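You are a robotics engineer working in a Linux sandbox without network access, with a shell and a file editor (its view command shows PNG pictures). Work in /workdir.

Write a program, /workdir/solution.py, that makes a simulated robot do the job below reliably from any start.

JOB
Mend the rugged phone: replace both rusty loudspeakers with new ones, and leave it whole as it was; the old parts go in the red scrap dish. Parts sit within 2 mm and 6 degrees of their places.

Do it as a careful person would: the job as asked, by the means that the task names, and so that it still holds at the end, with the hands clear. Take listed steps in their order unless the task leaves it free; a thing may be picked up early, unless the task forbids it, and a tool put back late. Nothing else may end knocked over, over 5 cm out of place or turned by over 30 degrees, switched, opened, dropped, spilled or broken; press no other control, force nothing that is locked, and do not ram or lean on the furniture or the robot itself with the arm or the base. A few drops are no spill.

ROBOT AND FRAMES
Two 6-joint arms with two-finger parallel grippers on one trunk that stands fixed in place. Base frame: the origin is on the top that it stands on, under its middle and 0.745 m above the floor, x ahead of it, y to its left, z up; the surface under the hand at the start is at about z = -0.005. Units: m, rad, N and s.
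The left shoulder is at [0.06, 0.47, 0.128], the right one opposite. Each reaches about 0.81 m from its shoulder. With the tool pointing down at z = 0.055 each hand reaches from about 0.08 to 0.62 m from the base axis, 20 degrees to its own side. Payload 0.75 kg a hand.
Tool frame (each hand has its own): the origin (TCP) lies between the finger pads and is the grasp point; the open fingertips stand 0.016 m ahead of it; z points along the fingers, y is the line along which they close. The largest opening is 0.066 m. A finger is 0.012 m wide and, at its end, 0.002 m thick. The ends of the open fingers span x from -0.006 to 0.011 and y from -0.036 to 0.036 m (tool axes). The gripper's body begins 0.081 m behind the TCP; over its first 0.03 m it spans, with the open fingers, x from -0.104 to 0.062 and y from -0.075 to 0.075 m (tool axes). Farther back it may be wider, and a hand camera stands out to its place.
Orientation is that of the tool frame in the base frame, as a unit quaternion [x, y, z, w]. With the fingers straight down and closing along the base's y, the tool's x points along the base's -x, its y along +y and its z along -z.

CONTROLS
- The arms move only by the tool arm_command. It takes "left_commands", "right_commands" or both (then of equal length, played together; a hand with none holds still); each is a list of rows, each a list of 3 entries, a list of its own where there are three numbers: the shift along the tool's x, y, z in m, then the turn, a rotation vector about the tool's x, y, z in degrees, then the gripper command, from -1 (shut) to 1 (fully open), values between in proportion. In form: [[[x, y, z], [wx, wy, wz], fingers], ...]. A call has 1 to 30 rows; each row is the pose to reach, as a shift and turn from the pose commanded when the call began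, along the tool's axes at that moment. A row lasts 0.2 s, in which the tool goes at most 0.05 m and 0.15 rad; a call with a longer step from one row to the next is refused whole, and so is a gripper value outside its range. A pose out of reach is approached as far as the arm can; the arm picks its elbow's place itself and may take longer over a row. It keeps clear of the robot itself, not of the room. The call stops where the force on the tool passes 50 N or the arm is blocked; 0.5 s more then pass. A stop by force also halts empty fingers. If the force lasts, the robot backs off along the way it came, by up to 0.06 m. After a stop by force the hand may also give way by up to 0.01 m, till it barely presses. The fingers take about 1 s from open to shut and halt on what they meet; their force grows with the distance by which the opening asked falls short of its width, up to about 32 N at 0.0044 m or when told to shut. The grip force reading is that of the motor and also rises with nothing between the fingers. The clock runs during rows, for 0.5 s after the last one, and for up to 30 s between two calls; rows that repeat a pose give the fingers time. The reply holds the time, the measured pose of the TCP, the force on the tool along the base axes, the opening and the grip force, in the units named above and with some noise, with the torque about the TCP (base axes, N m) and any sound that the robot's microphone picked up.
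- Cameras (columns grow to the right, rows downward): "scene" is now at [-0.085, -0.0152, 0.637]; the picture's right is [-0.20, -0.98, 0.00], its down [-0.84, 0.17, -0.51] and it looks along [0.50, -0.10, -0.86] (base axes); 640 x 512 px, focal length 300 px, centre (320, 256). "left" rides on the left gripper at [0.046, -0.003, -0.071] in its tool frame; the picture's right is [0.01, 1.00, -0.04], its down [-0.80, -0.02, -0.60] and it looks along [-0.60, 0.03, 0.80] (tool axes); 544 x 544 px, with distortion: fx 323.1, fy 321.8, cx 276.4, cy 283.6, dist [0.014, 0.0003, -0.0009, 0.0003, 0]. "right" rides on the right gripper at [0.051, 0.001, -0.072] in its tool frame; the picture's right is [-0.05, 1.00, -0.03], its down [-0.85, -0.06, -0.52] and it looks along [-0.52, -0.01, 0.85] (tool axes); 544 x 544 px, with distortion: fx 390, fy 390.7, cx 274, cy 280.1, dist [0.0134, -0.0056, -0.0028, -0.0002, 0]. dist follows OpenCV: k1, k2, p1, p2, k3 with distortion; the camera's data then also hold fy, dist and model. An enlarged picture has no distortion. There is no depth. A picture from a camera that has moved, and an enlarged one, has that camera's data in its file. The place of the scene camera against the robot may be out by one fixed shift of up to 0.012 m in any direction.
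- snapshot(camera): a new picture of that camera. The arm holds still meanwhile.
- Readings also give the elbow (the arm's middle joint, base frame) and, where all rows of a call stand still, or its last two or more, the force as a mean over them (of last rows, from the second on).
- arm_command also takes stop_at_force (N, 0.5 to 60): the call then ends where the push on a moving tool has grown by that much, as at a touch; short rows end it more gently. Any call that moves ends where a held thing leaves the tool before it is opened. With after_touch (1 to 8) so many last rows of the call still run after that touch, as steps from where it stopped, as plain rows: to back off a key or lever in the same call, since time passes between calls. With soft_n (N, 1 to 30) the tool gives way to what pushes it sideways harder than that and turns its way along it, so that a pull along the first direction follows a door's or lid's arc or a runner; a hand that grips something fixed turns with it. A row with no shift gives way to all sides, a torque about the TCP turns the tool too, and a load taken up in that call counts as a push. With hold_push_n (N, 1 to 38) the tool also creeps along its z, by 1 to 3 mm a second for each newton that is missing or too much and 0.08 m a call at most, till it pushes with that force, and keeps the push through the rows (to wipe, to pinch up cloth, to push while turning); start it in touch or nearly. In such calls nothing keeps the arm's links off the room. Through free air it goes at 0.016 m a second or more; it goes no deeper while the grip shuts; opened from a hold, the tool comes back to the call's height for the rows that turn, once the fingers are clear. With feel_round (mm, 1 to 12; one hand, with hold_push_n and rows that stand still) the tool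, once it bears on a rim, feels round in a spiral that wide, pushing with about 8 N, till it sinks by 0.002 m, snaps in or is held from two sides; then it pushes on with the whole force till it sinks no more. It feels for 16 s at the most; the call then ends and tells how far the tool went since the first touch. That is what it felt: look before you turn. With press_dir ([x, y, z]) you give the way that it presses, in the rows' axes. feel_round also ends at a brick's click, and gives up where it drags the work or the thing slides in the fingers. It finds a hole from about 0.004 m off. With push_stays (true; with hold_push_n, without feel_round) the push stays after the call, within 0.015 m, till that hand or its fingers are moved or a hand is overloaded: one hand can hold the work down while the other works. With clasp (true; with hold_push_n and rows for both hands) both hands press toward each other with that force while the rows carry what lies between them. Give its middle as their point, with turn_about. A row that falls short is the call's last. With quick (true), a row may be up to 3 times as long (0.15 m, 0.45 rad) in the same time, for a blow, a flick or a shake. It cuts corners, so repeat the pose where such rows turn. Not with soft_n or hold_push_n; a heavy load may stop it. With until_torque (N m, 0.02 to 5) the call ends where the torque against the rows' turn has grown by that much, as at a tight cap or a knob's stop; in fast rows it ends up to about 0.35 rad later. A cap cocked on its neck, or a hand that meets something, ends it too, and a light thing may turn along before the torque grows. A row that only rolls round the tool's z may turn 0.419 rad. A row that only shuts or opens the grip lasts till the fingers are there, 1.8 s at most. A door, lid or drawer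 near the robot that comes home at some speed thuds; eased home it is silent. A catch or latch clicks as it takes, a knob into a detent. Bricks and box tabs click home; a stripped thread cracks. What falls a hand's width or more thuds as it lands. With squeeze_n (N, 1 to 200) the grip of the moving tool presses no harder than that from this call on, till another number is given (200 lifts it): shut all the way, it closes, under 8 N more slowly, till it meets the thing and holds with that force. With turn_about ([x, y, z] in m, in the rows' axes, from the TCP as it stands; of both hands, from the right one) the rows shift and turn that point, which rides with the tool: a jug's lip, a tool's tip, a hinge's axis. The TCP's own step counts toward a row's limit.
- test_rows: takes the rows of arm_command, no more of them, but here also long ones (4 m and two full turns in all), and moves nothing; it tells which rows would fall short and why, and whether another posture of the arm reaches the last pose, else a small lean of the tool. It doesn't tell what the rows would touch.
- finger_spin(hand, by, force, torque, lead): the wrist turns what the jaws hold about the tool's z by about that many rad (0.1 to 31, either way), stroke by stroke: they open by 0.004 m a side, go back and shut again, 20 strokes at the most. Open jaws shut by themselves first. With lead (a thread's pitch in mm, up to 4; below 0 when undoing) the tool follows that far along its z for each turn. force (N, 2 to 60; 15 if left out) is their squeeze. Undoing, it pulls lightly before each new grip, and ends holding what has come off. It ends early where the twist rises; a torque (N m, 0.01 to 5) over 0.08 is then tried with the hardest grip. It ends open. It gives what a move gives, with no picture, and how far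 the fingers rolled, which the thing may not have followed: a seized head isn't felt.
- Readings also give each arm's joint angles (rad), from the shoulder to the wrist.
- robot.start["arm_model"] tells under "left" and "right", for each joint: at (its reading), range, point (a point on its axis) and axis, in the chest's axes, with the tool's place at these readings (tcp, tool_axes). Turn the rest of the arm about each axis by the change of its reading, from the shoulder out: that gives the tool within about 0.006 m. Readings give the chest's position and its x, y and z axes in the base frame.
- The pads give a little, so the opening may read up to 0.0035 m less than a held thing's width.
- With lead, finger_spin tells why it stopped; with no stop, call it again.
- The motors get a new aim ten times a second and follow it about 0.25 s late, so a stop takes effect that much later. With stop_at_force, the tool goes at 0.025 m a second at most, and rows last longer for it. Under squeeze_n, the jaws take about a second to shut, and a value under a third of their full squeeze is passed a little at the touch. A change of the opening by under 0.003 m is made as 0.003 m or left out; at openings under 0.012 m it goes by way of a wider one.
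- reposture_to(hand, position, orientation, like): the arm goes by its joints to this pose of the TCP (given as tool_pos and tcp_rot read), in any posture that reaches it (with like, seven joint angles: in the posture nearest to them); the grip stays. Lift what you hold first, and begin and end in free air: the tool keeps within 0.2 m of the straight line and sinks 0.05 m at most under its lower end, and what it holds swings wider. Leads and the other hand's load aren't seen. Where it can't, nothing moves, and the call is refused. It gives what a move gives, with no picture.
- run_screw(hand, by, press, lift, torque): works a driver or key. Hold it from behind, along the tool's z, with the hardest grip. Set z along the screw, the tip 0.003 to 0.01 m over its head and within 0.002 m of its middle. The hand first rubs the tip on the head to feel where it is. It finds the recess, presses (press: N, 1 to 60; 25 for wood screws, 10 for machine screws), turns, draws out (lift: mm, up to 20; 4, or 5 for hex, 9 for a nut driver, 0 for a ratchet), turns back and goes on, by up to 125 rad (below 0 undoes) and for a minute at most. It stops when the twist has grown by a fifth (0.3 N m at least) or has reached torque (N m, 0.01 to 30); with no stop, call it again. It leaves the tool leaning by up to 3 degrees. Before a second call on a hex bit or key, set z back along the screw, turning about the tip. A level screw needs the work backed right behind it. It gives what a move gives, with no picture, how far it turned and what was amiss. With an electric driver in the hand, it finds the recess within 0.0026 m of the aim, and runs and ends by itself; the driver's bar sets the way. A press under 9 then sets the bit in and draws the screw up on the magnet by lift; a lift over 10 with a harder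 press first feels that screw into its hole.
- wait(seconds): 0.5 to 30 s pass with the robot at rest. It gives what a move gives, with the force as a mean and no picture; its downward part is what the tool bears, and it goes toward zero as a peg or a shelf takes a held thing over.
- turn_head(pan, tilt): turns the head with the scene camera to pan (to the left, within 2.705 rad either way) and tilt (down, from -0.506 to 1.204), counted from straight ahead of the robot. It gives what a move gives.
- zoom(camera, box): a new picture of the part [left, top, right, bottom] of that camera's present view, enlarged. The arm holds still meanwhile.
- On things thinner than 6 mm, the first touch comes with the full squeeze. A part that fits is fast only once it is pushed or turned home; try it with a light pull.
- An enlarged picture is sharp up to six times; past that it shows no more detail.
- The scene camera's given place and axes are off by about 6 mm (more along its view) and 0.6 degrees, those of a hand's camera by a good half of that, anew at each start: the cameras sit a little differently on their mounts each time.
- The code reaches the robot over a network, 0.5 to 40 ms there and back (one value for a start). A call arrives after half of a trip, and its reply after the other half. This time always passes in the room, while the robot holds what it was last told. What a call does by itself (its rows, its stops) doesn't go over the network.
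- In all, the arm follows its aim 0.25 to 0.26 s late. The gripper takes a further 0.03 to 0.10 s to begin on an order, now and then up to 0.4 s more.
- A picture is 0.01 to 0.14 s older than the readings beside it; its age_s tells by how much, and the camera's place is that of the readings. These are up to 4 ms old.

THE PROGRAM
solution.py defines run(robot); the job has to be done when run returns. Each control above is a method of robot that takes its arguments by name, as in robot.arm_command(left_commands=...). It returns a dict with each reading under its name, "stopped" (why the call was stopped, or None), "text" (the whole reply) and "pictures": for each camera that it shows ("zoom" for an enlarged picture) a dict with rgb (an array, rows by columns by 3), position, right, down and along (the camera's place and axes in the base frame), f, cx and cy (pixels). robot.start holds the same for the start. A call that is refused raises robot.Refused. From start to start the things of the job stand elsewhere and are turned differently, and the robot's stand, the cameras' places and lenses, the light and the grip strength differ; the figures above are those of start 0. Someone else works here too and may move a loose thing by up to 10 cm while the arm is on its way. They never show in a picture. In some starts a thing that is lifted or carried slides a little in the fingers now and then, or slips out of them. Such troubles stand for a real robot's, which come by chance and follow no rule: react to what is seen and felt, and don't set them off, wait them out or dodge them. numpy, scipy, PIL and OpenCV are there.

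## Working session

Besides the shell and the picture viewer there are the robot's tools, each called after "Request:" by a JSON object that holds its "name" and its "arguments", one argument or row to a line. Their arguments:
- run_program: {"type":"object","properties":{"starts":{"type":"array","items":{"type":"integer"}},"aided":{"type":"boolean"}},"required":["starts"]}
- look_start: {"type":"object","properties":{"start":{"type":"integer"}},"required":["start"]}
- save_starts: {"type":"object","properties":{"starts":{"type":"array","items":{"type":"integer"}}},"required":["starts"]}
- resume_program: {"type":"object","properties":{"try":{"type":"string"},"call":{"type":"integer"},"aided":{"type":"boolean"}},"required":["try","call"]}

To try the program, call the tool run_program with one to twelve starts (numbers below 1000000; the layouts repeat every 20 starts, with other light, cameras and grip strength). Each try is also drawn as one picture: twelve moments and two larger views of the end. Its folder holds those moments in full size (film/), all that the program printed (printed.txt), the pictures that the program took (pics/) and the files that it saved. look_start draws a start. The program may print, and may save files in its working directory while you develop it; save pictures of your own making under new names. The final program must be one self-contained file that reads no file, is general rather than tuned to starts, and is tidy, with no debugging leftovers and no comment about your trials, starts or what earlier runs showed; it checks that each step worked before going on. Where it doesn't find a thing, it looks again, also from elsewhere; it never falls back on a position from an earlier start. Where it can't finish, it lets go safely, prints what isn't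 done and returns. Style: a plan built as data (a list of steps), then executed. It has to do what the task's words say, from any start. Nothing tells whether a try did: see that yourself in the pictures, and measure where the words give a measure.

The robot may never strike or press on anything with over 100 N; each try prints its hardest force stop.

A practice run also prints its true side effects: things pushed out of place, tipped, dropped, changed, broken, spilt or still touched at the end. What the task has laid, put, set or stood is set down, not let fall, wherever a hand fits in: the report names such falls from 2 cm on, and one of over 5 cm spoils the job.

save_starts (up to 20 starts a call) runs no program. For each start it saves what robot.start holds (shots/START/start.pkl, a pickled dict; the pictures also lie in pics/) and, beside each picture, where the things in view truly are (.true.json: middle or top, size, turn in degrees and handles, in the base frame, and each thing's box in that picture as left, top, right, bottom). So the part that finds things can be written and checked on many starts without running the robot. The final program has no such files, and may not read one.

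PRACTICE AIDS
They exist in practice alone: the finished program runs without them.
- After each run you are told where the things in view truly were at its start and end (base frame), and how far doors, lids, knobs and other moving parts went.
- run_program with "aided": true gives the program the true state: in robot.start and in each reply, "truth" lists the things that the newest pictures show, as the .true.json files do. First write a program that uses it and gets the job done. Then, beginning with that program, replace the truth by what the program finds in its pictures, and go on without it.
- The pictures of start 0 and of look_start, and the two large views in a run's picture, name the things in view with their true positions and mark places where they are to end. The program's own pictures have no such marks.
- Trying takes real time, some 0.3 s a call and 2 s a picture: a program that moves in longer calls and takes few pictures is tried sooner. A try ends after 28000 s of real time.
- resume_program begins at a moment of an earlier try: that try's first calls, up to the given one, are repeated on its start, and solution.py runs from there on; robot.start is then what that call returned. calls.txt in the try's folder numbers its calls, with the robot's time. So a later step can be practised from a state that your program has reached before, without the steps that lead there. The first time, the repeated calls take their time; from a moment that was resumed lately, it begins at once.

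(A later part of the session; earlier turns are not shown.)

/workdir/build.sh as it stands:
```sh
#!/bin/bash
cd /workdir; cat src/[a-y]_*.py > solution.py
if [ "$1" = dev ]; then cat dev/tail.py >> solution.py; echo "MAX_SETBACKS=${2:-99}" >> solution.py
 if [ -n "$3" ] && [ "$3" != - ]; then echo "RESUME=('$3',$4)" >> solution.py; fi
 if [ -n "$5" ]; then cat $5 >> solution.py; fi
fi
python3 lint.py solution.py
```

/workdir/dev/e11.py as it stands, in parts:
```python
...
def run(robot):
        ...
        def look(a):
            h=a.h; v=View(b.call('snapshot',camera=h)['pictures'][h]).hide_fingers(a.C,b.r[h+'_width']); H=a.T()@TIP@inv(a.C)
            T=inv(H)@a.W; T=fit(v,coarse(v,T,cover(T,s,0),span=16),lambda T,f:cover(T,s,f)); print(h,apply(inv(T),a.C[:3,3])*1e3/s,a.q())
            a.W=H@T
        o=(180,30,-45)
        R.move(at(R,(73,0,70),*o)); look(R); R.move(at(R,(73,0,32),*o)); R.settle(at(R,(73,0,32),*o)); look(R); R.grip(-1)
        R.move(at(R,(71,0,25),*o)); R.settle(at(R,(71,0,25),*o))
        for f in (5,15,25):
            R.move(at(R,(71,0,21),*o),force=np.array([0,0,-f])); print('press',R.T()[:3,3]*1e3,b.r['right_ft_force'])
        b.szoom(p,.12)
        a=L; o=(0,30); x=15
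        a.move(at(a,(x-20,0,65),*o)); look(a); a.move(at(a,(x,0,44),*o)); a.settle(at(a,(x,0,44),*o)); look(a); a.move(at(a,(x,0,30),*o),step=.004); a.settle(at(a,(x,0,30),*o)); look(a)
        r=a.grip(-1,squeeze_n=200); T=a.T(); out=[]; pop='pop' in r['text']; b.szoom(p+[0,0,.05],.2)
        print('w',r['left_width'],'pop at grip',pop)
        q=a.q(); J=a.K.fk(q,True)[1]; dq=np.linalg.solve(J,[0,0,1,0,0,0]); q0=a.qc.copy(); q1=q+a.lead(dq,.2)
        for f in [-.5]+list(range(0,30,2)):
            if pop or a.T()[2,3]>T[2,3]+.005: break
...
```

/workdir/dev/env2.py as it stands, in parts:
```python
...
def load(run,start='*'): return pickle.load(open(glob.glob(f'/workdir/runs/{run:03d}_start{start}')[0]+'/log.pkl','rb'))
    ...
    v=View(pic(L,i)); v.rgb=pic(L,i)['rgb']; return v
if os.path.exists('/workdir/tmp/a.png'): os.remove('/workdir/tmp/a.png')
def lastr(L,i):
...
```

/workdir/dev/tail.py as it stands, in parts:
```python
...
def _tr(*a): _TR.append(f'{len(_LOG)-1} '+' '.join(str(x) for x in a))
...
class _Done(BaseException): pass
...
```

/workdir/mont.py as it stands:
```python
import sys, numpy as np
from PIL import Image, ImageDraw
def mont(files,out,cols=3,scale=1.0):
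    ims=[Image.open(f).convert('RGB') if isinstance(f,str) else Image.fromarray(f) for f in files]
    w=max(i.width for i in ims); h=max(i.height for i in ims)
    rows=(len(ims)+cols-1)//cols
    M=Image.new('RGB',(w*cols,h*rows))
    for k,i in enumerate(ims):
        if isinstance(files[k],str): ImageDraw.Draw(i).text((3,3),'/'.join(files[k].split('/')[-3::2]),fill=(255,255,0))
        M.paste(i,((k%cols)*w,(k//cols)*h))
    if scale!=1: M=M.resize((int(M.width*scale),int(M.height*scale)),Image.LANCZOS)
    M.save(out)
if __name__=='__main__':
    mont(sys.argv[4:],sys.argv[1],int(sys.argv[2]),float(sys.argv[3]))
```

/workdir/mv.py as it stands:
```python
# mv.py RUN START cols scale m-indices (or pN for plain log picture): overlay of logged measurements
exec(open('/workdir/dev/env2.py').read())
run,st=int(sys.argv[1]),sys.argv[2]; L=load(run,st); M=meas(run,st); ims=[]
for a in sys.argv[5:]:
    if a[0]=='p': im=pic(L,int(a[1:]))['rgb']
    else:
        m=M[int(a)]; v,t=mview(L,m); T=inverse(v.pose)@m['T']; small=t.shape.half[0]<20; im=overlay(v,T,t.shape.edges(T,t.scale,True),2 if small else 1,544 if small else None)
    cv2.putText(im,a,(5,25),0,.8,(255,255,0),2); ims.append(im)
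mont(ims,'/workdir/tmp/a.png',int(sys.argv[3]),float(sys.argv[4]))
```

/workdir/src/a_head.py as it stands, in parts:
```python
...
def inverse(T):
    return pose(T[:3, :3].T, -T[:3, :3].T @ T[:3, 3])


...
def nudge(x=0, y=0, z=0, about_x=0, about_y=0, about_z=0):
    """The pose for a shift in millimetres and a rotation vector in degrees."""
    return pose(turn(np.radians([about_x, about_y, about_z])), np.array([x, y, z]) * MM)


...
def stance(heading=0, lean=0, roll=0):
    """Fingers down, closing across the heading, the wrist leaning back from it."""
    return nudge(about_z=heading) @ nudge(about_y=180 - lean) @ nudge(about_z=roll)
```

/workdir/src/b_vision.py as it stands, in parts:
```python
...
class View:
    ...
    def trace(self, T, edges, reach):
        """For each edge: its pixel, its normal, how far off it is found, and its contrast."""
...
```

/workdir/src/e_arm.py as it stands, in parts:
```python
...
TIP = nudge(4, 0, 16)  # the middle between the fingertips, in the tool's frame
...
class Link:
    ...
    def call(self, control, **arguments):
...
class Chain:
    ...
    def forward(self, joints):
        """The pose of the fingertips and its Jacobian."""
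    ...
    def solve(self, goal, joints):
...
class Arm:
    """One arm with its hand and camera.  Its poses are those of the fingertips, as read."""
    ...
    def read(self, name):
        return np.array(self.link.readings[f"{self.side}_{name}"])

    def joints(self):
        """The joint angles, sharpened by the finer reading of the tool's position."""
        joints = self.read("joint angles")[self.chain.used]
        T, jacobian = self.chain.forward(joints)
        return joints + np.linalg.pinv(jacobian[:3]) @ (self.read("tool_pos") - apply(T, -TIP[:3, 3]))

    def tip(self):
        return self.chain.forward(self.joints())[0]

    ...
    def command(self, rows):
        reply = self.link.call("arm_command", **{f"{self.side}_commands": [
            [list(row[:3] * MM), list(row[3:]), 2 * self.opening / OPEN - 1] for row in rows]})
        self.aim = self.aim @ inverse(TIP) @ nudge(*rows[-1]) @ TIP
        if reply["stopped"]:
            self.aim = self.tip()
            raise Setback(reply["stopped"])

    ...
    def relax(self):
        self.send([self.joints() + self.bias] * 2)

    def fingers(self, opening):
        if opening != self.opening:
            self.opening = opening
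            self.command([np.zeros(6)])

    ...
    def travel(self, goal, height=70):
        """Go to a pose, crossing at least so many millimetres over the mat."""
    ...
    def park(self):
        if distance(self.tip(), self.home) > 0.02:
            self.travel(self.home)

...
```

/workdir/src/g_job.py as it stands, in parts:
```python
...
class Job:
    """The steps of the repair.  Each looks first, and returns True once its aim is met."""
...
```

Request:
{"name": "resume_program", "arguments": {
  "try": "026_start20",
  "call": 54,
  "aided": true
}}

```text
start 20: the program ran to its end; ended at 205 s after 193 calls; force stops 0; side effects: none; picture: runs/027_start20/film.png
truly, at the start (base frame, m): clamped rugged phone middle [0.229, 0.09, 0.017], turned -114.0 degrees; new loudspeaker middle [0.225, -0.119, 0.011], turned -96.0 degrees; new loudspeaker middle [0.142, -0.109, 0.011], turned -79.0 degrees; phone back cover middle [0.229, 0.09, 0.032], turned -114.0 degrees; red scrap dish top [0.138, -0.189, 0.004], turned -99.0 degrees; rugged phone leaflet middle [0.449, 0.006, 0.125], turned -88.0 degrees; phone job board middle [0.198, 0.017, 0.001], turned -91.0 degrees; red scrap dish middle [0.138, -0.189, 0.008], turned -99.0 degrees
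truly, at the end (base frame, m): clamped rugged phone middle [0.229, 0.09, 0.017], turned -114.0 degrees; rugged phone battery middle [0.234, 0.102, 0.029], turned -114.0 degrees; new loudspeaker middle [0.225, -0.119, 0.011], turned -96.0 degrees; new loudspeaker middle [0.142, -0.109, 0.011], turned -79.0 degrees; phone back cover middle [0.297, 0.356, 0.001], turned 0.0 degrees; rusty loudspeaker middle [0.141, -0.168, 0.008], turned -101.0 degrees; rusty loudspeaker middle [0.148, -0.166, 0.016], turned 80.0 degrees; red scrap dish top [0.138, -0.189, 0.004], turned -99.0 degrees; red scrap dish middle [0.138, -0.189, 0.008], turned -99.0 degrees; lead box middle [0.068, -0.657, 0.034], turned -37.0 degrees; wrapped phone middle [0.202, -0.758, 0.003], turned -10.0 degrees; phone job board middle [0.198, 0.017, 0.001], turned -91.0 degrees; teal mailer left inner wall middle [0.008, -0.732, -0.004], turned to 0.0 degrees (shut 90.0, open 0.0); teal mailer left lid wing middle [0.176, -0.813, -0.004], turned to 0.0 degrees (shut 90.0, open 0.0); rugged phone leaflet middle [0.449, 0.006, 0.125], turned -88.0 degrees; teal mailer left back ear middle [0.09, -0.803, -0.004], turned to 0.0 degrees (shut 90.0, open 0.0)
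truly, parts that move: teal mailer left inner wall turns from 90 (shut) to 0 (open) degrees: 0 at the start, 0 to 0 on the way, 0 at the end; teal mailer left lid wing turns from 90 (shut) to 0 (open) degrees: 0 at the start, 0 to 0 on the way, 0 at the end; teal mailer left back ear turns from 90 (shut) to 0 (open) degrees: 0 at the start, 0 to 0 on the way, 0 at the end; teal mailer left wall top turns from 90 (shut) to 0 (open) degrees: 0 at the start, 0 to 0 on the way, 0 at the end
Trying again to put the first rusty loudspeaker in the dish: the fingers missed the rusty loudspeaker.
aborted ['247 SETBACK the rusty loudspeaker is nowhere to be seen', "247 ['<module>', 'run', 'run', 'scrap', 'survey', 'find', '_s']"]
```

```bash
cd /workdir && cat > tr <<'E'
#!/bin/bash
# tr RUN START [from-pattern] : compact trace
f=$(ls -d /workdir/runs/$(printf %03d $1)_start$2)/trace.txt
sed -n "/${3:-.}/,\$p" $f | sed 's/ bias .*//; s/  */ /g; s/\[ /[/; s/-0\. /0 /g; s/0\. /0 /g' | cut -c1-${W:-170}
E
chmod +x tr; ./tr 27 20 | grep -v 'scene \(OPEN\|DISH\)' | head -90
```

```text
54 == scrap 0
58 m2 scene RUSTY 1.0 [2.9 -3.4 9. -0.1 0.1 0 ]
58 - pick_up right rusty loudspeaker 
60 m3 right RUSTY 1.0 [-1. -15.4 -5.2 -1.1 2.6 -0.5]
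63 m4 right RUSTY 1.0 [2.3 0.3 -0.2 -0.1 -0.4 0.1]
64 settle 0 [1.5 1.6 1. -0.1 0.2 0 ]
65 m5 right RUSTY 1.0 [0.8 0.5 0.3 -0.1 -0.1 -0.2]
80 settle 14 [0.5 -1.7 0.6 0.3 0.2 -0.3]
81 m6 right RUSTY 1.0 [0.2 0.1 -0.1 0.2 0 0 ]
89 settle 8 [-0.1 0.4 -0.1 -0.2 -0.2 0.1]
90 m7 right RUSTY 1.0 [0.2 -0.2 -0.1 -0.1 0 0 ]
92 SETBACK the fingers missed the rusty loudspeaker
94 == scrap 0
100 m10 scene RUSTY 1.0 [0.8 11.2 3.7 -0.1 0.1 0.4]
100 - pick_up right rusty loudspeaker 
103 m11 right RUSTY 1.0 [-0.7 -15.1 0.3 0.1 0.7 -0.6]
106 m12 right RUSTY 1.0 [2.4 0.2 -0.4 -0.2 -0.6 0.1]
107 settle 0 [1.8 -0.3 0.2 0.2 0.2 0.3]
108 m13 right RUSTY 1.0 [0.5 0.5 0.1 0.1 0 0 ]
109 settle 0 [0.3 0 0.1 0 -0.2 -0.3]
110 m14 right RUSTY 1.0 [0.6 0.1 0 -0.1 -0.2 0 ]
111 grasp w 0.0291 of 30.2 hold [-0.2 0.1 0.5 0.2 -0.4 -0.4] lean 32 q [1.3 0.7 1.2 -0.1 0.6 0.3]
113 m15 right RUSTY 1.0 [0 -0.1 0.3 0.1 0.1 -0.2]
117 m16 right RUSTY 1.0 [-0.1 0 -0.1 -0.2 -0.1 0.2]
117 m17 right DISH 1.0 [5.9 4.6 -1.2 -1.8 0.2 -1.7]
129 lower 39.5/3 37.8/2 36.4/2 35.1/2 31.8/3 29.2/3 27.7/2 25.7/2 23.6/6 23.7/6 23.7/9
130 !! ["right hand out of reach, approached as far as the arm can: row 1 (row 1: the arm can't take that pose from this posture; short by 0.007 m and 0.017 rad)"] 
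132 == scrap 0
138 m20 scene RUSTY 0.55 [2. -5. 6.6 0.2 0 2.1]
139 m21 scene RUSTY 0.31 [-3.2 -1.7 -2.5 0.8 0.2 0.5]
139 m22 scene RUSTY 0.27 [-4. -4.6 -1.3 0 0 0.5]
139 m23 scene RUSTY 0.34 [-5. 0.3 0.9 0.6 0.5 0.8]
139 m24 scene RUSTY 0.24 [-5.2 -2.7 -1.5 0.4 0 -9.4]
140 m25 scene RUSTY 0.45 [-2.6 0.1 -3.7 1.3 0.6 -1.1]
141 m26 scene RUSTY 0.23 [-0.2 2.1 0.8 -0.1 0 -2.3]
141 m27 scene RUSTY 0.24 [-8.7 10.2 4.4 0.6 0 -12.5]
141 m28 scene RUSTY 0.28 [-3.2 5.3 -3.5 0.4 0.1 -1.6]
141 m29 scene RUSTY 0.14 [-0.4 -0.1 -0.3 0.4 0 2.8]
142 m30 scene RUSTY 0.86 [-3. 4. 12.1 -3.7 0.7 4.8]
143 m31 scene RUSTY 0.86 [-9.9 11.5 30.2 -0.5 0.2 5.3]
143 - pick_up right rusty loudspeaker 
146 m32 right RUSTY 0.88 [2.8 14.9 -1.1 1.1 -1. -0.8]
149 m33 right RUSTY 0.85 [-1.8 -0.3 -0.4 0.2 -0.5 0.1]
164 settle 14 [2.7 0.2 5.7 0.1 0.4 0 ]
165 m34 right RUSTY 0.85 [-0.9 -0.2 0.3 -0.3 -0.1 0.1]
179 settle 14 [0.8 -0.6 2.1 0.1 0.2 -0.1]
180 m35 right RUSTY 0.85 [0.3 0.1 0.4 0 -0.3 -0.1]
195 settle 14 [1.6 0.8 2.5 -0.2 0.3 0.2]
196 m36 right RUSTY 0.82 [-0.4 -0.3 -0.1 0.1 0.5 0 ]
210 settle 14 [0.4 0.4 0.3 0.2 0.1 -0.2]
211 m37 right RUSTY 0.82 [0 0 -0.1 0.3 0.1 0 ]
212 grasp w 0.0291 of 30.2 hold [0.4 0.4 0.2 0.4 0.1 -0.3] lean 16 q [ 1.3 0.6 1.3 -0.1 0.9 0.2]
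214 m38 right RUSTY 0.78 [-0.7 0.4 -0.4 0 0.5 -0.1]
218 m39 right RUSTY 0.78 [0.5 0.1 0.4 0.6 -7.6 0 ]
218 m40 right DISH 1.0 [14.3 11.2 0.6 0 0.7 -0.8]
222 lower 35.7/3 35.1/8 34.9/13
225 == scrap 0
231 m43 scene RUSTY 0.66 [-6.3 -8.6 6.2 0 0 0.5]
231 == scrap 1
235 m46 scene RUSTY 0.66 [3.5 7.4 17.4 -0.1 0.1 0 ]
236 m47 scene RUSTY 0.34 [-2.8 -3.4 0.6 0 -0.1 -0.7]
237 m48 scene RUSTY 0.31 [-2.8 -1.9 -3.3 0.8 0.2 0 ]
237 m49 scene RUSTY 0.24 [-3.8 -4.8 -1.6 0 -0.1 0.9]
237 m50 scene RUSTY 0.31 [-4.7 1.3 -0.5 -0.3 0.5 0.3]
237 m51 scene RUSTY 0.24 [-3.8 2.9 -2.3 0.4 0 -9.3]
238 m52 scene RUSTY 0.45 [-3.3 0.6 -2.9 1.1 0.4 -1.2]
239 m53 scene RUSTY 0.27 [6.8 -1.2 -7.5 -0.1 0 -2.5]
239 m54 scene RUSTY 0.28 [-1.8 10.1 -3.3 0.5 0 -12.1]
239 m55 scene RUSTY 0.27 [-2.4 0.4 -2.5 1. 0 -11.2]
239 m56 scene RUSTY 0.14 [-0.4 -0.1 -0.3 0.4 0 3. ]
240 m57 scene RUSTY 0.0 [0 0 0 0 0 0.]
240 m58 scene RUSTY 0.24 [-2.3 -2.4 -0.8 0.2 -0.1 5.3]
240 m59 scene RUSTY 0.14 [-1.1 0.8 -0.1 -0.2 0 5. ]
240 m60 scene RUSTY 0.14 [-1.2 1.1 -0.6 -0.4 0 5.4]
241 m61 scene RUSTY 0.45 [5.3 -0.9 -13.1 -0.7 0 -3.1]
242 m62 scene RUSTY 0.24 [-0.1 1.6 -1.9 0 0 -0.3]
242 m63 scene RUSTY 0.34 [-2.6 -0.1 -4.4 2.2 0.2 -9.1]
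242 m64 scene RUSTY 0.45 [-7.1 0.9 -1.5 -1.7 1.3 -8.7]
243 m65 scene RUSTY 0.28 [0.3 0.6 -2.5 -0.1 0.1 -8.3]
243 m66 scene RUSTY 0.33 [3.1 -1.3 -10.7 0.1 0 -1.6]
244 m67 scene RUSTY 0.31 [1.2 -5.1 -11.6 1.1 0.4 1.2]
244 m68 scene RUSTY 0.31 [-4. 1.3 -0.7 -0.4 0.2 0.9]
244 m69 scene RUSTY 0.24 [-4. 0.9 -2.1 0.5 0 -9.1]
244 m70 scene RUSTY 0.24 [-5.8 6.1 1.2 0.1 -0.1 0.3]
245 m71 scene RUSTY 0.14 [-0.5 0 -0.5 0.6 0 -7. ]
245 m72 scene RUSTY 0.0 [0 0 0 0 0 0.]
245 m73 scene RUSTY 0.0 [0 0 0 0 0 0.]
245 m74 scene RUSTY 0.0 [0 0 0 0 0 -0.]
246 m75 scene RUSTY 0.29 [-5.3 -10.1 2.5 -0.3 -0.1 8. ]
246 m76 scene RUSTY 0.3 [-7.8 -12.7 -1. 0.6 -0.1 -9.5]
```

```bash
cd /workdir && python3 mv.py 27 20 3 1.0 p138 20 17 p81 p90 43; python3 - <<'E'
exec(open('/workdir/dev/env2.py').read().replace("os.remove","print"))
L=load(27,20); S=pickle.load(open('runs/027_start20/states.pkl','rb'))['start']; link=type('l',(),{})(); link.readings=S; a=Arm(link,'right')
np.set_printoptions(precision=1)
q0=None
for i in list(range(64,93))+list(range(150,165)):
    l=L[i]
    if l[0]=='arm_command':
        link.readings=l[2]; q=a.joints(); q0=q if q0 is None else q0; r=l[1]['right_commands'][-1]
        print(i,np.array(r[0])*1e3,np.array(r[1]),l[2]['right_width'],l[2]['right_ft_force'],a.tip()[:3,3]*1e3,(q-q0)*1e3); q0=q
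E
```

```text
/workdir/tmp/a.png
64 [ 8.3 -4.9 10.1] [-0.2  0.5  0.5] 0.0399 [-0.3, 0.7, 3.1] [239.5 143.6  40.3] [0. 0. 0. 0. 0. 0.]
66 [ 4.1 -1.9  5.8] [ 0.3 -0.1  0.3] 0.0399 [-0.5, 1.0, 2.6] [240.6 142.4  32.9] [ -0.1  10.4   4.6 -10.8  -7.4   4. ]
67 [ -8.9   1.  -10.5] [-0.2 -1.3 -0.3] 0.0399 [1.4, 7.9, -0.4] [240.5 142.9  32.4] [ 0.  -0.2  3.8 -0.  -8.1  0. ]
68 [-3.3  0.2 -1.6] [-0.1 -0.3  0.1] 0.0402 [0.0, 1.0, -0.8] [241.5 142.7  32.2] [-0.5  1.  -1.3 -5.1  1.3  5. ]
69 [-0.4  0.4 -0.5] [-0.2  0.1  0.6] 0.0399 [0.7, -0.2, -1.7] [241.2 142.1  32.7] [ 0.1 -0.7 -2.1  2.   7.1 -0. ]
70 [ 3.7 -0.5  1.5] [-0.1  0.3  0.1] 0.0399 [0.0, 3.8, -0.3] [240.2 143.2  32.7] [-0.1  0.6  0.   9.  -5.1  0. ]
71 [-0.4 -0.5 -0.3] [ 0.1 -0.1 -0.1] 0.0399 [0.9, 3.8, -2.1] [240.2 143.2  32.7] [0. 0. 0. 0. 0. 0.]
72 [ 0.  -0.4 -0. ] [-0.  -0.1  0.1] 0.0399 [1.6, 3.7, -1.6] [240.2 143.2  32.7] [0. 0. 0. 0. 0. 0.]
73 [-0.  -0.3 -0. ] [ 0.  0. -0.] 0.0399 [1.1, 9.1, -1.0] [241.4 142.7  32.3] [-2.3 -0.2  1.8  0.9 -2.1 -0. ]
74 [ 0.8  2.6 -0.1] [-0.1  0.2 -0.2] 0.0399 [2.9, 8.8, -0.8] [241.6 142.5  32.2] [ 0.  -1.3  3.7 -3.  -4.2  4. ]
75 [-2.8  3.5 -1.7] [-0.2 -0.5 -0.2] 0.0399 [1.9, 4.3, -2.2] [241.1 142.4  32.3] [ 0.  -0.6  0.5  3.   0.6 -0. ]
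76 [-3.8 -2.5 -1.2] [ 0.1 -0.5  0.3] 0.0399 [-0.1, 0.2, -2.6] [240.6 141.9  32.4] [ 0.6 -1.2  0.8  0.1  2.9 -0. ]
77 [-0.8 -2.8  0. ] [ 0.2 -0.   0.2] 0.0399 [0.6, 0.1, -3.3] [240.8 142.   32.7] [-0.9  0.  -1.2  3.8  0.9 -6. ]
78 [5.  4.7 4.7] [ 0.   0.6 -1. ] 0.0399 [-0.3, 0.4, -1.5] [241.2 142.4  33. ] [-0.1  0.8 -2.  -2.  -0.2 -1. ]
79 [-5.1 -2.1 -5.1] [-0.1 -0.6  0.5] 0.0399 [-0.8, -0.9, -3.4] [240.9 142.5  33. ] [ 0.1 -0.4  1.1  2.  -1.5 -2. ]
80 [ 0.   2.4 -0.3] [ 0.1 -0.1 -0.6] 0.0399 [0.9, 0.4, -2.6] [242.9 142.1  33.4] [ -0.2   0.1  -1.1 -14.    1.6   5. ]
82 [3.6 0.  1.3] [ 0.2  0.5 -0.1] 0.0399 [2.8, 9.3, -1.4] [243.7 142.6  35.4] [ 0.4 -4.3  4.6 -8.9 -8.5  9. ]
83 [11.8 -0.  11. ] [-0.1  1.4 -0. ] 0.0399 [0.3, 2.2, 1.2] [241.6 142.5  34.9] [ 0.3 -0.4  0.9 14.1  1.8 -9. ]
84 [-7.1 -2.3 -2.4] [ 0.1 -0.9  0.4] 0.0399 [-1.2, -5.7, -0.2] [241.2 142.7  35. ] [-0.1 -0.5  0.9  3.9 -1.7  0. ]
85 [-0.2 -3.   0.4] [0.1 0.  0.3] 0.0399 [-2.0, -6.5, 0.2] [241.  142.9  35.2] [-0.7 -0.4  0.3  4.9 -1.6 -7. ]
86 [ 1.3  5.  -0.2] [ 0.1  0.2 -0.5] 0.0399 [-0.5, -6.7, 0.4] [242.9 142.7  35.3] [ -0.2   1.   -1.2 -13.6   0.2   7. ]
87 [0.3 0.5 0.2] [ 0.   0.1 -0.3] 0.0399 [-1.3, -9.2, 0.9] [243.3 142.3  34.7] [ 0.3  0.8 -0.3 -5.4  2.2  4. ]
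88 [3.3 0.5 1.4] [-0.2  0.3  0.5] 0.0399 [1.7, -0.8, 1.3] [242.8 142.5  34.6] [ 0.3  0.2 -0.2  3.  -0.2  1. ]
89 [ 3.4 -0.4  1.4] [ 0.2  0.3 -0.3] 0.0399 [-0.4, -1.8, 0.6] [241.1 142.9  34.3] [ 0.5 -0.   0.7 11.1 -1.  -7. ]
91 [0. 0. 0.] [0. 0. 0.] 0.0336 [1.0, -2.9, 1.4] [241.  141.5  33.2] [ 1.6  0.8 -0.3 -9.   8.   6. ]
92 [0. 0. 0.] [0. 0. 0.] 0.0396 [-0.3, -3.5, 2.1] [241.7 141.3  33.3] [ 0.7  0.2 -0.4 -8.9  0.6  3. ]
150 [-2.  -5.5 -1.2] [-0.4 -2.1  0.2] 0.0399 [1.6, 8.0, 0.2] [212.   80.8  34.5] [  6.4 -89.9  74.4  92.9 268.8 -52. ]
151 [-0.4 -0.7 -0.4] [ 0.  -0.1  0.3] 0.0399 [1.4, 8.2, -1.4] [212.5  80.3  32.5] [ -0.1  -0.3   8.3  -4.  -10.8   1. ]
152 [-5.8  0.8 -4.1] [-0.1 -0.9  0. ] 0.0399 [0.2, 1.1, -2.9] [212.9  80.1  32.9] [-0.1  0.4 -2.6 -2.1  4.4  0. ]
153 [-0.3  0.2 -0. ] [ 0.1  0.1 -0. ] 0.0399 [0.2, -0.7, -2.7] [213.2  80.7  33.7] [-0.1 -0.3 -1.7 -0.  -0.5 -1. ]
154 [-0.3  0.  -0.2] [-0.1 -0.1 -0.1] 0.0399 [0.3, -0.5, -2.2] [213.2  80.7  33.8] [ 0.  -0.2  0.  -0.   0.1 -0. ]
155 [-0.2  0.  -0.2] [ 0.  -0.1 -0. ] 0.0399 [0.0, -0.4, -2.7] [213.2  80.8  33.9] [ 0.  -0.  -0.2  0.  -0.1  0. ]
156 [-0.1  0.1 -0. ] [ 0. -0. -0.] 0.0399 [0.1, -0.7, -3.4] [213.1  81.2  34.8] [ 0.3  0.  -3.1  0.1  2.7 -0. ]
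157 [ 2.7 -0.4  1.8] [ 0.1  0.5 -0. ] 0.0399 [1.1, 2.5, -2.1] [213.9  81.5  35.5] [-0.4 -0.1 -1.8 -3.1  0.2  1. ]
158 [4.3 2.  2.2] [ 0.1  0.5 -0.3] 0.0399 [1.2, 3.7, -1.9] [213.2  81.1  34.9] [ 0.   0.8 -0.1  3.   2.6  2. ]
159 [-0.8 -2.6  0.3] [-0.  -0.2  0.3] 0.0399 [1.7, 3.8, 0.0] [213.2  81.1  34.9] [0. 0. 0. 0. 0. 0.]
160 [ 0.2 -0.   0.3] [-0. -0.  0.] 0.0399 [1.1, 3.9, -1.6] [213.2  81.1  34.9] [0. 0. 0. 0. 0. 0.]
161 [ 0.1 -0.   0.2] [-0.  -0.1  0. ] 0.0399 [1.2, 3.5, 0.3] [213.2  81.1  34.9] [0. 0. 0. 0. 0. 0.]
162 [ 0.2 -0.1  0.4] [-0.1  0.   0. ] 0.0399 [1.3, 7.6, -1.2] [213.3  81.5  34.9] [ 0.1 -0.1  0.6  0.  -2.5 -0. ]
163 [ 0.7 -0.1  0.3] [0.1 0.3 0. ] 0.0399 [2.0, 7.5, -1.2] [213.   80.5  33.3] [-0.1 -0.5  6.3 -0.  -4.4  0. ]
164 [-5.7  0.9 -3.8] [-0.2 -1.   0.1] 0.0399 [0.6, 1.6, -2.9] [213.4  81.4  33.3] [ 0.   0.5  0.2 -1.  -5.   0. ]
```

View /workdir/tmp/a.png

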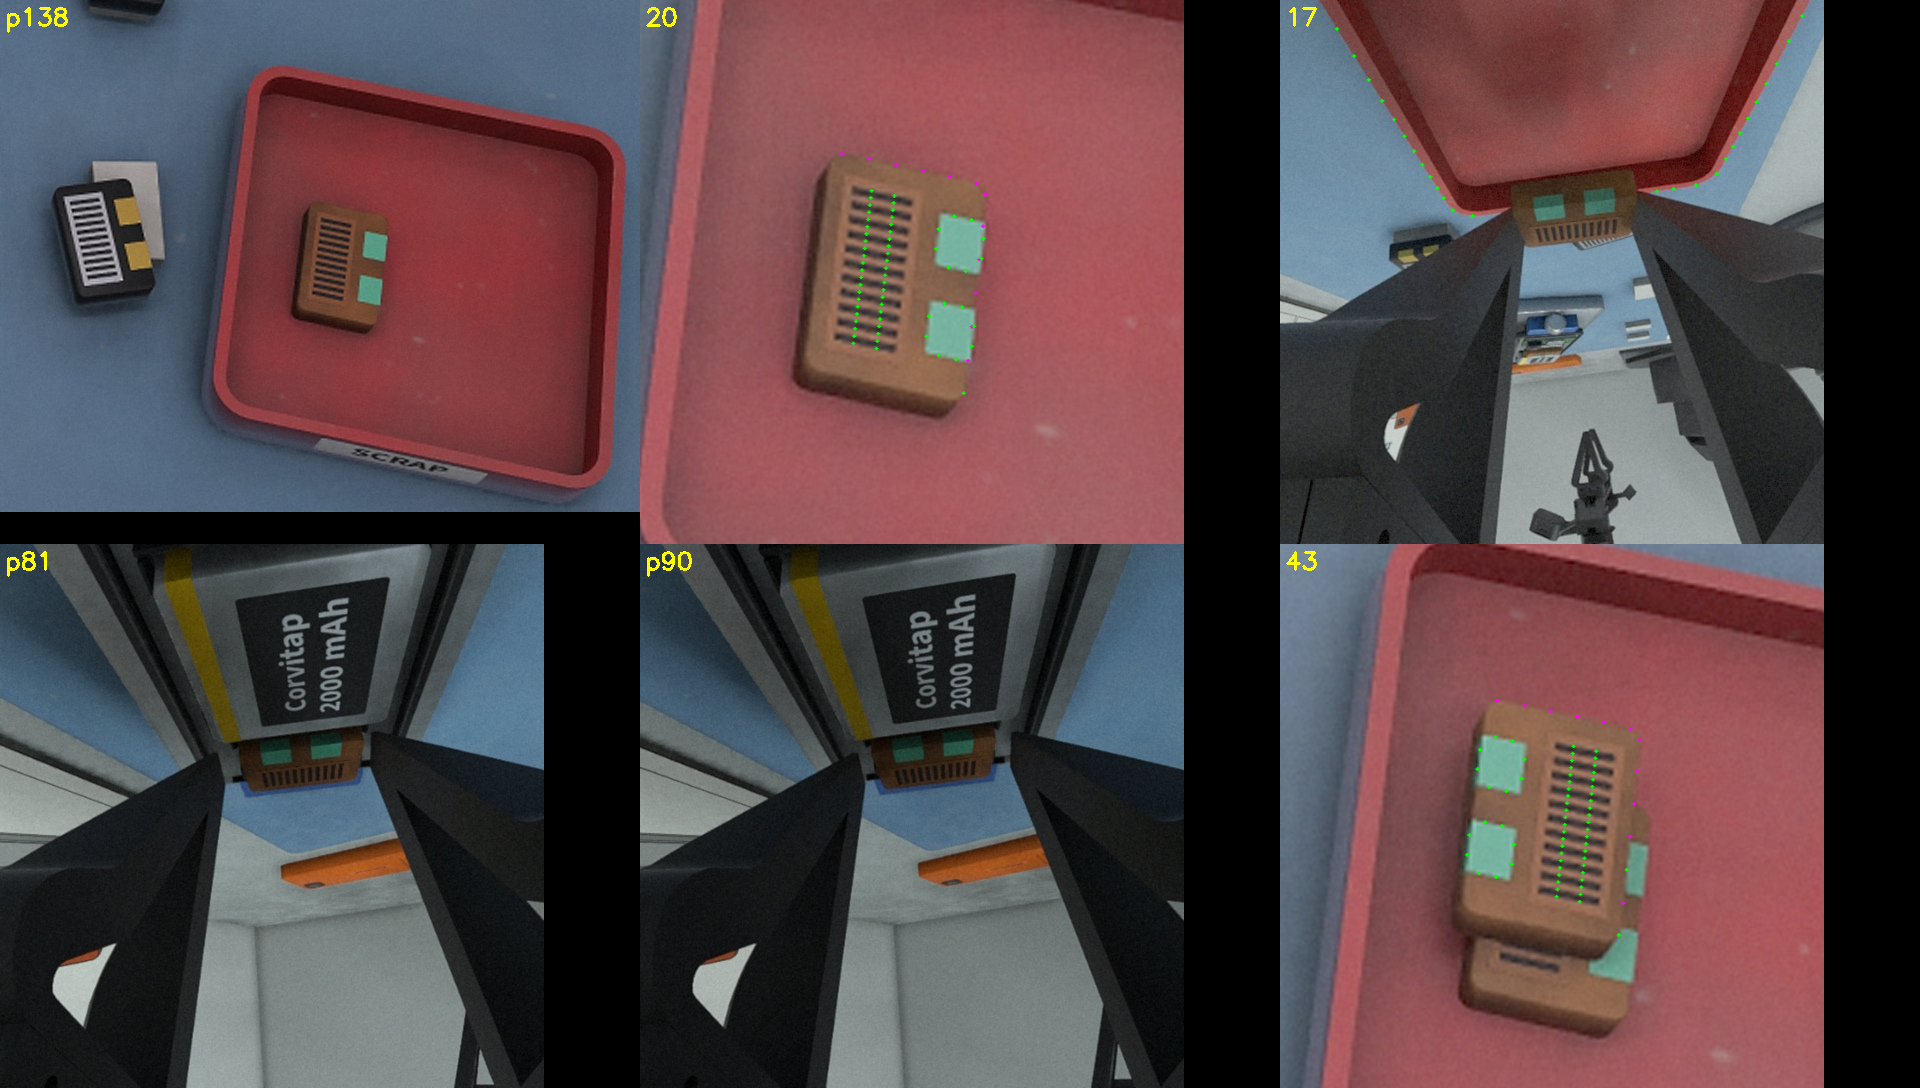

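```bash
cd /workdir && cat plot.py | head -30; cat > dev/joints.py <<'E'
exec(open('/workdir/dev/env2.py').read())
def series(L,side,S=None):
    link=type('l',(),{})(); link.readings=S or L[0][2]; a=Arm(link,side); out=[]; q0=a.joints(); c0=q0
    for i,l in enumerate(L):
        if l[0]=='arm_command' and side+'_commands' in l[1]:
            R=l[1][side+'_commands']; link.readings=l[2]; q=a.joints()
            aims=[a.aim@inverse(TIP)@nudge(*np.array(r[0])*1e3,*r[1])@TIP for r in R]; a.aim=aims[-1]
            c=a.chain.solve(a.aim,q); cp=a.chain.solve(aims[-3],q) if len(R)>2 else c0
            out.append((i,q,c,q-q0,c-cp,np.array(l[2][side+'_ft_force']),len(R),a.chain.forward(q)[0])); q0=q; c0=c
    return out,a
E
cat > tmp/t3.py <<'E'
exec(open('/workdir/dev/joints.py').read())
L=load(26,20)[:55]+load(27,20)[55:]
o,a=series(L,'right'); np.set_printoptions(precision=0,formatter={'float':lambda x:f'{x:5.0f}'})
for i,q,c,dq,dc,F,n,T in o:
    if i<135: print(f'{i:3d} {n:2d} q2={q[1]:.1f} ahead',(c-q)*1e3,'moved',np.clip(dq*1e3,-99,99),'dcmd',np.clip(dc*1e3,-99,99))
E
python3 tmp/t3.py
```

```text
import numpy as np, cv2
COL=[(220,0,0),(0,150,0),(0,0,220),(200,120,0),(150,0,180),(0,160,160),(90,90,90)]
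def plot(series,w=500,h=300,title='',ylim=None):
    im=np.full((h,w,3),255,np.uint8)
    xs=np.concatenate([s[0] for s in series]); ys=np.concatenate([s[1] for s in series])
    x0,x1=xs.min(),xs.max(); y0,y1=ylim or (ys.min(),ys.max())
    f=lambda x,y:(int(40+(x-x0)/(x1-x0+1e-12)*(w-50)),int(h-20-(y-y0)/(y1-y0+1e-12)*(h-40)))
    for y in np.linspace(y0,y1,5):
        cv2.line(im,f(x0,y),f(x1,y),(215,215,215)); cv2.putText(im,f'{y:.3g}',(0,f(x0,y)[1]+4),0,.38,(0,0,0))
    for x in np.linspace(x0,x1,5):
        cv2.line(im,f(x,y0),f(x,y1),(215,215,215)); cv2.putText(im,f'{x:.3g}',(f(x,y0)[0]-12,h-5),0,.38,(0,0,0))
    for k,(x,y) in enumerate(series):
        p=np.array([f(a,b) for a,b in zip(x,y)],np.int32); cv2.polylines(im,[p],False,COL[k%7],1,cv2.LINE_AA)
        for q in p: cv2.circle(im,tuple(map(int,q)),2,COL[k%7],-1)
    cv2.putText(im,title,(45,14),0,.5,(0,0,0)); return im
  4 13 q2=-0.5 ahead [    5     8    -1   -16    -2     9] moved [  -99   -99    99    15   -99   -99] dcmd [  -95   -54    65     1   -12   -94]
 59 19 q2=0.7 ahead [    7     1    -8    13     2    -9] moved [   99    99   -99   -99   -99   -99] dcmd [    6    93   -99    29    20   -76]
 61  1 q2=0.7 ahead [    7     0    -7    11     0    -9] moved [    0     1    -1     2     1     0] dcmd [    0     0    -0     0     0    -0]
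 62  3 q2=0.7 ahead [    6    -1     6    16    -2    -0] moved [   27     3    99   -39   -99    69] dcmd [   12    18    51    -9   -78    30]
 64  3 q2=0.7 ahead [   -4     4     6     6    -2    -2] moved [   -0     7    20    23   -25    -6] dcmd [   -1     3    10     9   -13    -1]
 66  2 q2=0.7 ahead [   -5     1    12     7   -13     9] moved [   -0    10     5   -11    -7     4] dcmd [   -1     8    11   -11   -19    15]
 67  1 q2=0.7 ahead [   -5   -20     9     7    -6     1] moved [    0    -0     4    -0    -8     0] dcmd [    1   -22     1    -0    -1    -7]
 68  1 q2=0.7 ahead [   -5   -22     2    13    -5    -4] moved [   -0     1    -1    -5     1     5] dcmd [   -0    -0    -8     1     2    -1]
 69  1 q2=0.7 ahead [   -6   -21     2    19   -10    -1] moved [    0    -1    -2     2     7    -0] dcmd [   -1    -0    -2     8     2     4]
 70  1 q2=0.7 ahead [   -6   -24    15    12   -12    -2] moved [   -0     1     0     9    -5     0] dcmd [   -1    -2    13     3    -7    -1]
 71  1 q2=0.7 ahead [   -7   -25    17    10   -13    -1] moved [    0     0     0     0     0     0] dcmd [   -1    -1     1    -2    -2     0]
 72  1 q2=0.7 ahead [   -7   -26    18    10   -16    -1] moved [    0     0     0     0     0     0] dcmd [   -1    -1     2     0    -2     0]
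 73  1 q2=0.7 ahead [   -6   -26    17    10   -14    -2] moved [   -2    -0     2     1    -2    -0] dcmd [   -1    -0     0     1    -0    -1]
 74  1 q2=0.7 ahead [   -2   -23    11    14    -4    -6] moved [    0    -1     4    -3    -4     4] dcmd [    4     1    -2     1     5    -1]
 75  1 q2=0.7 ahead [    3   -23     4    11    -6    -5] moved [    0    -1     1     3     1    -0] dcmd [    5    -1    -6    -1    -1     1]
 76  1 q2=0.7 ahead [   -2   -23    -4    11   -10    -4] moved [    1    -1     1     0     3    -0] dcmd [   -5    -0    -7     1    -1     1]
 77  1 q2=0.7 ahead [   -6   -22    -5     7    -9     2] moved [   -1     0    -1     4     1    -6] dcmd [   -4     0    -2    -0     2     1]
 78  1 q2=0.7 ahead [    4   -12    -4     3    -7    -1] moved [   -0     1    -2    -2    -0    -1] dcmd [    9    11    -1    -6     1    -4]
 79  1 q2=0.7 ahead [   -1   -22    -6     6    -6     1] moved [    0    -0     1     2    -2    -2] dcmd [   -5   -11    -0     5    -1     0]
 80  1 q2=0.7 ahead [    4   -23    -4    13    -9    -5] moved [   -0     0    -1   -14     2     5] dcmd [    5    -0     0    -7    -1    -1]
 82  1 q2=0.7 ahead [    5   -18    -1    17     1   -10] moved [    0    -4     5    -9    -8     9] dcmd [    2     0     8    -4     1     3]
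 83  1 q2=0.7 ahead [    4     2     7    13    -7    -7] moved [    0    -0     1    14     2    -9] dcmd [   -0    20     9    10    -5    -6]
 84  1 q2=0.7 ahead [   -0     3   -10     8    -5    -4] moved [   -0    -0     1     4    -2     0] dcmd [   -5     0   -16    -1     0     3]
 85  1 q2=0.7 ahead [   -5     4    -9     4    -4     3] moved [   -1    -0     0     5    -2    -7] dcmd [   -5     0     1     1    -1    -0]
 86  1 q2=0.7 ahead [    5     4   -11     9     3     2] moved [   -0     1    -1   -14     0     7] dcmd [   10     1    -3    -9     7     6]
 87  1 q2=0.7 ahead [    6     4   -12    14     3    -7] moved [    0     1    -0    -5     2     4] dcmd [    1     1    -2     0     3    -4]
 88  1 q2=0.7 ahead [    6     4    -3    19    -1    -5] moved [    0     0    -0     3    -0     1] dcmd [   -0    -0     9     8    -4     2]
 89  1 q2=0.7 ahead [    6     4     5     2    -1     3] moved [    1    -0     1    11    -1    -7] dcmd [    1    -0     9    -7    -2     1]
 91  1 q2=0.7 ahead [    5     3     6    11    -9    -3] moved [    2     1    -0    -9     8     6] dcmd [    0     0    -0    -0    -0     0]
 92  1 q2=0.7 ahead [    4     3     6    20   -10    -6] moved [    1     0    -0    -9     1     3] dcmd [    0    -0     0    -0    -0     0]
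 93  2 q2=0.7 ahead [    1    -7    -1    14    -6    -2] moved [   -0    -0    -2    -7     4     2] dcmd [   -3   -10    -8   -12     8     6]
 94  3 q2=0.7 ahead [    1   -29     2    15   -12    -9] moved [   -0    -1   -24     2    36    -2] dcmd [   -0    -6    -6     2    12    -2]
 95  4 q2=0.7 ahead [   -1   -21   -17    16     9   -11] moved [    1   -38   -40    12    76   -16] dcmd [   -1   -11   -19     5    30    -8]
 96 20 q2=-0.5 ahead [   -3    -0     5   -10     3     2] moved [  -99   -99    99    99    99    95] dcmd [  -99   -24    10    10    44   -84]
101  1 q2=-0.5 ahead [    5    -0     5   -15     3    11] moved [   -7     0     0     6    -0    -9] dcmd [    0    -0    -0    -0     0     0]
102 19 q2=0.7 ahead [    2    14   -17    12    -3   -14] moved [   99    99   -99   -99   -99   -99] dcmd [    5    88   -99    33    12   -79]
104  1 q2=0.7 ahead [    2    12   -12    12    -7   -12] moved [   -0     3    -5    -0     4    -2] dcmd [    0     0    -0    -0     0    -0]
105  3 q2=0.7 ahead [    8    10     4     1   -13    15] moved [   24    31    37   -44   -72    56] dcmd [   14    17    17   -23   -40    36]
107  3 q2=0.7 ahead [    4    10    -1    18    -8    -8] moved [    3    14    19    -0   -26    23] dcmd [    1     8     6     4   -13     5]
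109  2 q2=0.7 ahead [   -5    12    -5    10     3    -9] moved [   -0     8    14    -5   -31    -5] dcmd [   -9    10    10   -12   -20    -5]
111  1 q2=0.7 ahead [   -5    11    -5    10     3    -7] moved [   -0     0     0    -0    -0    -2] dcmd [   -0     0    -0     0     0    -0]
112  5 q2=0.7 ahead [   -0   -23   -14    20     1   -12] moved [    0    -4   -14     0    29    -4] dcmd [   -0    -4    -4     1     8    -2]
114  3 q2=0.7 ahead [   -0   -23    -2    15    -8    -6] moved [    0   -14   -35     9    54   -14] dcmd [   -1   -11   -13     4    23    -6]
115 14 q2=-0.3 ahead [  -11    -3    -0    12    12    -9] moved [  -88   -99    99    99   -99   -99] dcmd [   -2   -91    82   -27     8    16]
116  3 q2=-0.3 ahead [  -11     8    -2    20    16   -25] moved [   -4    55    21    98   -57   -97] dcmd [   -3    28     7    46   -20   -50]
118  5 q2=-0.2 ahead [    8     4     5   -26     8    38] moved [   69    89     6   -99   -99    99] dcmd [   12    22     4   -45   -31    53]
119  1 q2=-0.2 ahead [    1     7     5    32     7   -24] moved [   -2     7    -0    -2   -11    -1] dcmd [   -9    10    -0    56   -11   -63]
120  1 q2=-0.2 ahead [    2     7     8    71     4   -62] moved [   -1     8    -0   -12    -7    12] dcmd [    0     8     2    26   -10   -26]
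121  1 q2=-0.2 ahead [    3    10     8    87     1   -85] moved [   -1     5     3    21    -7   -14] dcmd [   -0     8     3    37   -10   -37]
122  1 q2=-0.2 ahead [    3    15     7   118    -2  -114] moved [   -1     3     4    24    -8   -26] dcmd [    0     8     3    55   -11   -55]
123  1 q2=-0.1 ahead [    4     8     8   134     3  -133] moved [   -1    15     1    46   -14   -44] dcmd [    0     8     2    62    -9   -62]
124  1 q2=-0.1 ahead [    3     7     5   187     7  -184] moved [    1     9     4    61   -12   -63] dcmd [   -1     8     2    99    -8   -99]
125  1 q2=-0.1 ahead [    1     9     7   326     4  -327] moved [    2     6     1    35    -7   -31] dcmd [    0     8     3    99   -10   -99]
126  1 q2=-0.1 ahead [   -4    11     6   592     6  -601] moved [    5     6     3    21    -8   -14] dcmd [   -0     8     2    99    -7   -99]
127  1 q2=-0.1 ahead [   -7    14     3  1010    13 -1012] moved [    2     6     5    28   -10   -35] dcmd [   -0     9     2    99    -3   -99]
128  1 q2=-0.1 ahead [   -7    22     5  1519    19 -1518] moved [    2     0     0     0    -2    -2] dcmd [    1     8     2    99     4   -99]
129  1 q2=-0.1 ahead [   -7    30     7  1907    28 -1912] moved [    1     1    -0    14    -3    -8] dcmd [    1     9     2    99     6   -99]
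130  2 q2=-0.1 ahead [   -1    -2    -5   -36     5    43] moved [    0    -1     0    -6     2     5] dcmd [    6   -33   -12   -99   -21    99]
131  1 q2=-0.1 ahead [   -1    -3    -5   -63     5    73] moved [   -0     1     0    27     0   -30] dcmd [    0    -0    -0    -0     0     0]
132  5 q2=-0.2 ahead [    9   -11   -11   -29     3    45] moved [   -5   -83   -25   -99    99    99] dcmd [   10   -19    -6   -99    24    99]
133  4 q2=-0.3 ahead [   -4   -17   -14    -7    12    17] moved [   12   -99   -72   -42    99    42] dcmd [    6   -44   -28   -16    71    17]
134 19 q2=-0.5 ahead [   -4     4   -17    -6    10    12] moved [  -99   -99   -99   -11    99    99] dcmd [  -73    24   -24    -1    34     5]
```

```bash
cd /workdir && cat > dev/e13.py <<'E'

def _exp(job):
    for arm,T in ((job.arms[0],nudge(300,100,90)@stance(-80,8)),(job.arms[1],nudge(240,60,90)@stance(70,20))):
        arm.travel(T); arm.relax(); Z=np.zeros(6); e=np.eye(6)
        def rec(tag,f,n=10):
            Q=[arm.joints()]; P=[arm.tip()[:3,3]]
            for k in range(n): f(k); Q.append(arm.joints()); P.append(arm.tip()[:3,3])
            _tr(tag,'dq rms',np.sqrt((np.diff(Q,axis=0)**2).mean(0))*1e3,'dp',np.linalg.norm(np.diff(P,axis=0),axis=1)*1e3,'total',(P[-1]-P[0])*1e3)
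        rec('zero',lambda k:arm.command([Z]))
        rec('zero5',lambda k:arm.command([Z]*5))
        rec('tiny',lambda k:arm.command([e[2]*.1*(-1)**k]))
        rec('.5mm',lambda k:arm.command([e[2]*.5*(-1)**k]))
        rec('2mm',lambda k:arm.command([e[2]*2*(-1)**k]))
        rec('2mm+rep',lambda k:arm.command([e[2]*2*(-1)**k]*3))
        rec('fing',lambda k:arm.fingers(.04+.01*(k%2)))
        rec('wait',lambda k:job.link.call('wait',seconds=1),5)
        arm.park()
    raise _Done()
Job.get_ready=_exp
E
./build.sh dev 0 - 0 dev/e13.py
```

```text
(no output)
```

Request:
{"name": "run_program", "arguments": {
  "starts": [20],
  "aided": true
}}

```text
start 20: the program ran to its end; ended at 159 s after 156 calls; force stops 0; side effects: none; picture: runs/028_start20/film.png
truly, at the start (base frame, m): clamped rugged phone middle [0.229, 0.09, 0.017], turned -114.0 degrees; new loudspeaker middle [0.225, -0.119, 0.011], turned -96.0 degrees; new loudspeaker middle [0.142, -0.109, 0.011], turned -79.0 degrees; phone back cover middle [0.229, 0.09, 0.032], turned -114.0 degrees; red scrap dish top [0.138, -0.189, 0.004], turned -99.0 degrees; rugged phone leaflet middle [0.449, 0.006, 0.125], turned -88.0 degrees; phone job board middle [0.198, 0.017, 0.001], turned -91.0 degrees; red scrap dish middle [0.138, -0.189, 0.008], turned -99.0 degrees
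truly, at the end (base frame, m): clamped rugged phone middle [0.229, 0.09, 0.017], turned -114.0 degrees; new loudspeaker middle [0.225, -0.119, 0.011], turned -96.0 degrees; new loudspeaker middle [0.142, -0.109, 0.011], turned -79.0 degrees; phone back cover middle [0.229, 0.09, 0.032], turned -114.0 degrees; red scrap dish top [0.138, -0.189, 0.004], turned -99.0 degrees; red scrap dish middle [0.138, -0.189, 0.008], turned -99.0 degrees; lead box middle [0.068, -0.657, 0.034], turned -37.0 degrees; wrapped phone middle [0.202, -0.758, 0.003], turned -10.0 degrees; phone job board middle [0.198, 0.017, 0.001], turned -91.0 degrees; teal mailer left inner wall middle [0.008, -0.732, -0.004], turned to 0.0 degrees (shut 90.0, open 0.0); teal mailer left lid wing middle [0.176, -0.813, -0.004], turned to 0.0 degrees (shut 90.0, open 0.0); rugged phone leaflet middle [0.449, 0.006, 0.125], turned -88.0 degrees; teal mailer left back ear middle [0.09, -0.803, -0.004], turned to 0.0 degrees (shut 90.0, open 0.0); teal mailer left wall top middle [0.007, -0.762, -0.004], turned to 0.0 degrees (shut 90.0, open 0.0)
truly, parts that move: teal mailer left inner wall turns from 90 (shut) to 0 (open) degrees: 0 at the start, 0 to 0 on the way, 0 at the end; teal mailer left lid wing turns from 90 (shut) to 0 (open) degrees: 0 at the start, 0 to 0 on the way, 0 at the end; teal mailer left back ear turns from 90 (shut) to 0 (open) degrees: 0 at the start, 0 to 0 on the way, 0 at the end; teal mailer left wall top turns from 90 (shut) to 0 (open) degrees: 0 at the start, 0 to 0 on the way, 0 at the end
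```

```bash
cd /workdir && cat runs/028_start20/trace.txt
```

```text
12 zero dq rms [0. 0. 0. 0. 0. 0.] dp [0. 0. 0. 0. 0. 0. 0. 0. 0. 0.] total [0. 0. 0.]
22 zero5 dq rms [0. 0. 0. 0. 0. 0.] dp [0. 0. 0. 0. 0. 0. 0. 0. 0. 0.] total [0. 0. 0.]
32 tiny dq rms [0.  0.1 0.2 0.  0.5 0. ] dp [0.  0.  0.  0.  0.  0.  0.  0.  0.2 0. ] total [-0.1  0.1  0. ]
42 .5mm dq rms [0.1 0.1 0.1 0.1 0.7 0. ] dp [0.5 0.2 0.1 0.  0.  0.  0.  0.1 0.  0. ] total [-0.   0.3 -0.1]
52 2mm dq rms [0.2 0.2 0.4 0.1 2.5 0. ] dp [1.2 0.2 0.4 0.8 0.1 0.5 0.1 0.6 0.  0. ] total [-0.1  0.1 -0.2]
62 2mm+rep dq rms [0.2 0.1 0.2 0.1 2.7 0. ] dp [0.3 0.  0.9 0.  0.5 1.2 0.6 0.6 0.  0. ] total [-0.1 -0.6 -0.1]
72 fing dq rms [0.3 0.2 0.3 1.  1.9 0. ] dp [0.6 0.3 0.7 0.2 0.2 0.2 0.7 0.2 0.2 0.1] total [ 0.3  1.5 -0.3]
77 wait dq rms [0. 0. 0. 0. 0. 0.] dp [0. 0. 0. 0. 0.] total [0. 0. 0.]
90 zero dq rms [0.  0.1 0.1 0.  0.1 0. ] dp [0.1 0.  0.  0.  0.  0.  0.  0.  0.  0. ] total [ 0.   0.1 -0. ]
100 zero5 dq rms [0. 0. 0. 0. 0. 0.] dp [0. 0. 0. 0. 0. 0. 0. 0. 0. 0.] total [0. 0. 0.]
110 tiny dq rms [0.  0.1 0.  0.  0.6 0. ] dp [0.  0.  0.  0.  0.  0.  0.4 0.  0.  0. ] total [0.1 0.3 0.2]
120 .5mm dq rms [0.  0.  0.  0.  0.6 0. ] dp [0.5 0.  0.  0.  0.  0.  0.  0.  0.  0. ] total [-0.1 -0.4 -0.2]
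130 2mm dq rms [0.1 0.2 0.4 0.  1.4 0. ] dp [0.6 0.2 0.3 0.  0.2 0.1 0.3 0.  0.8 0.2] total [0.2 1.  0.5]
140 2mm+rep dq rms [0.1 0.2 0.9 0.  0.9 0. ] dp [0.  0.  0.  0.5 0.3 0.  0.6 0.1 0.8 0.1] total [-0.1  0.3  1.2]
150 fing dq rms [0.2 0.4 0.5 0.1 4.  0. ] dp [1.1 0.7 1.2 0.8 1.2 0.7 0.9 0.7 1.3 0.8] total [-0.  -0.4  0.6]
155 wait dq rms [0. 0. 0. 0. 0. 0.] dp [0. 0. 0. 0. 0.] total [0. 0. 0.]
```

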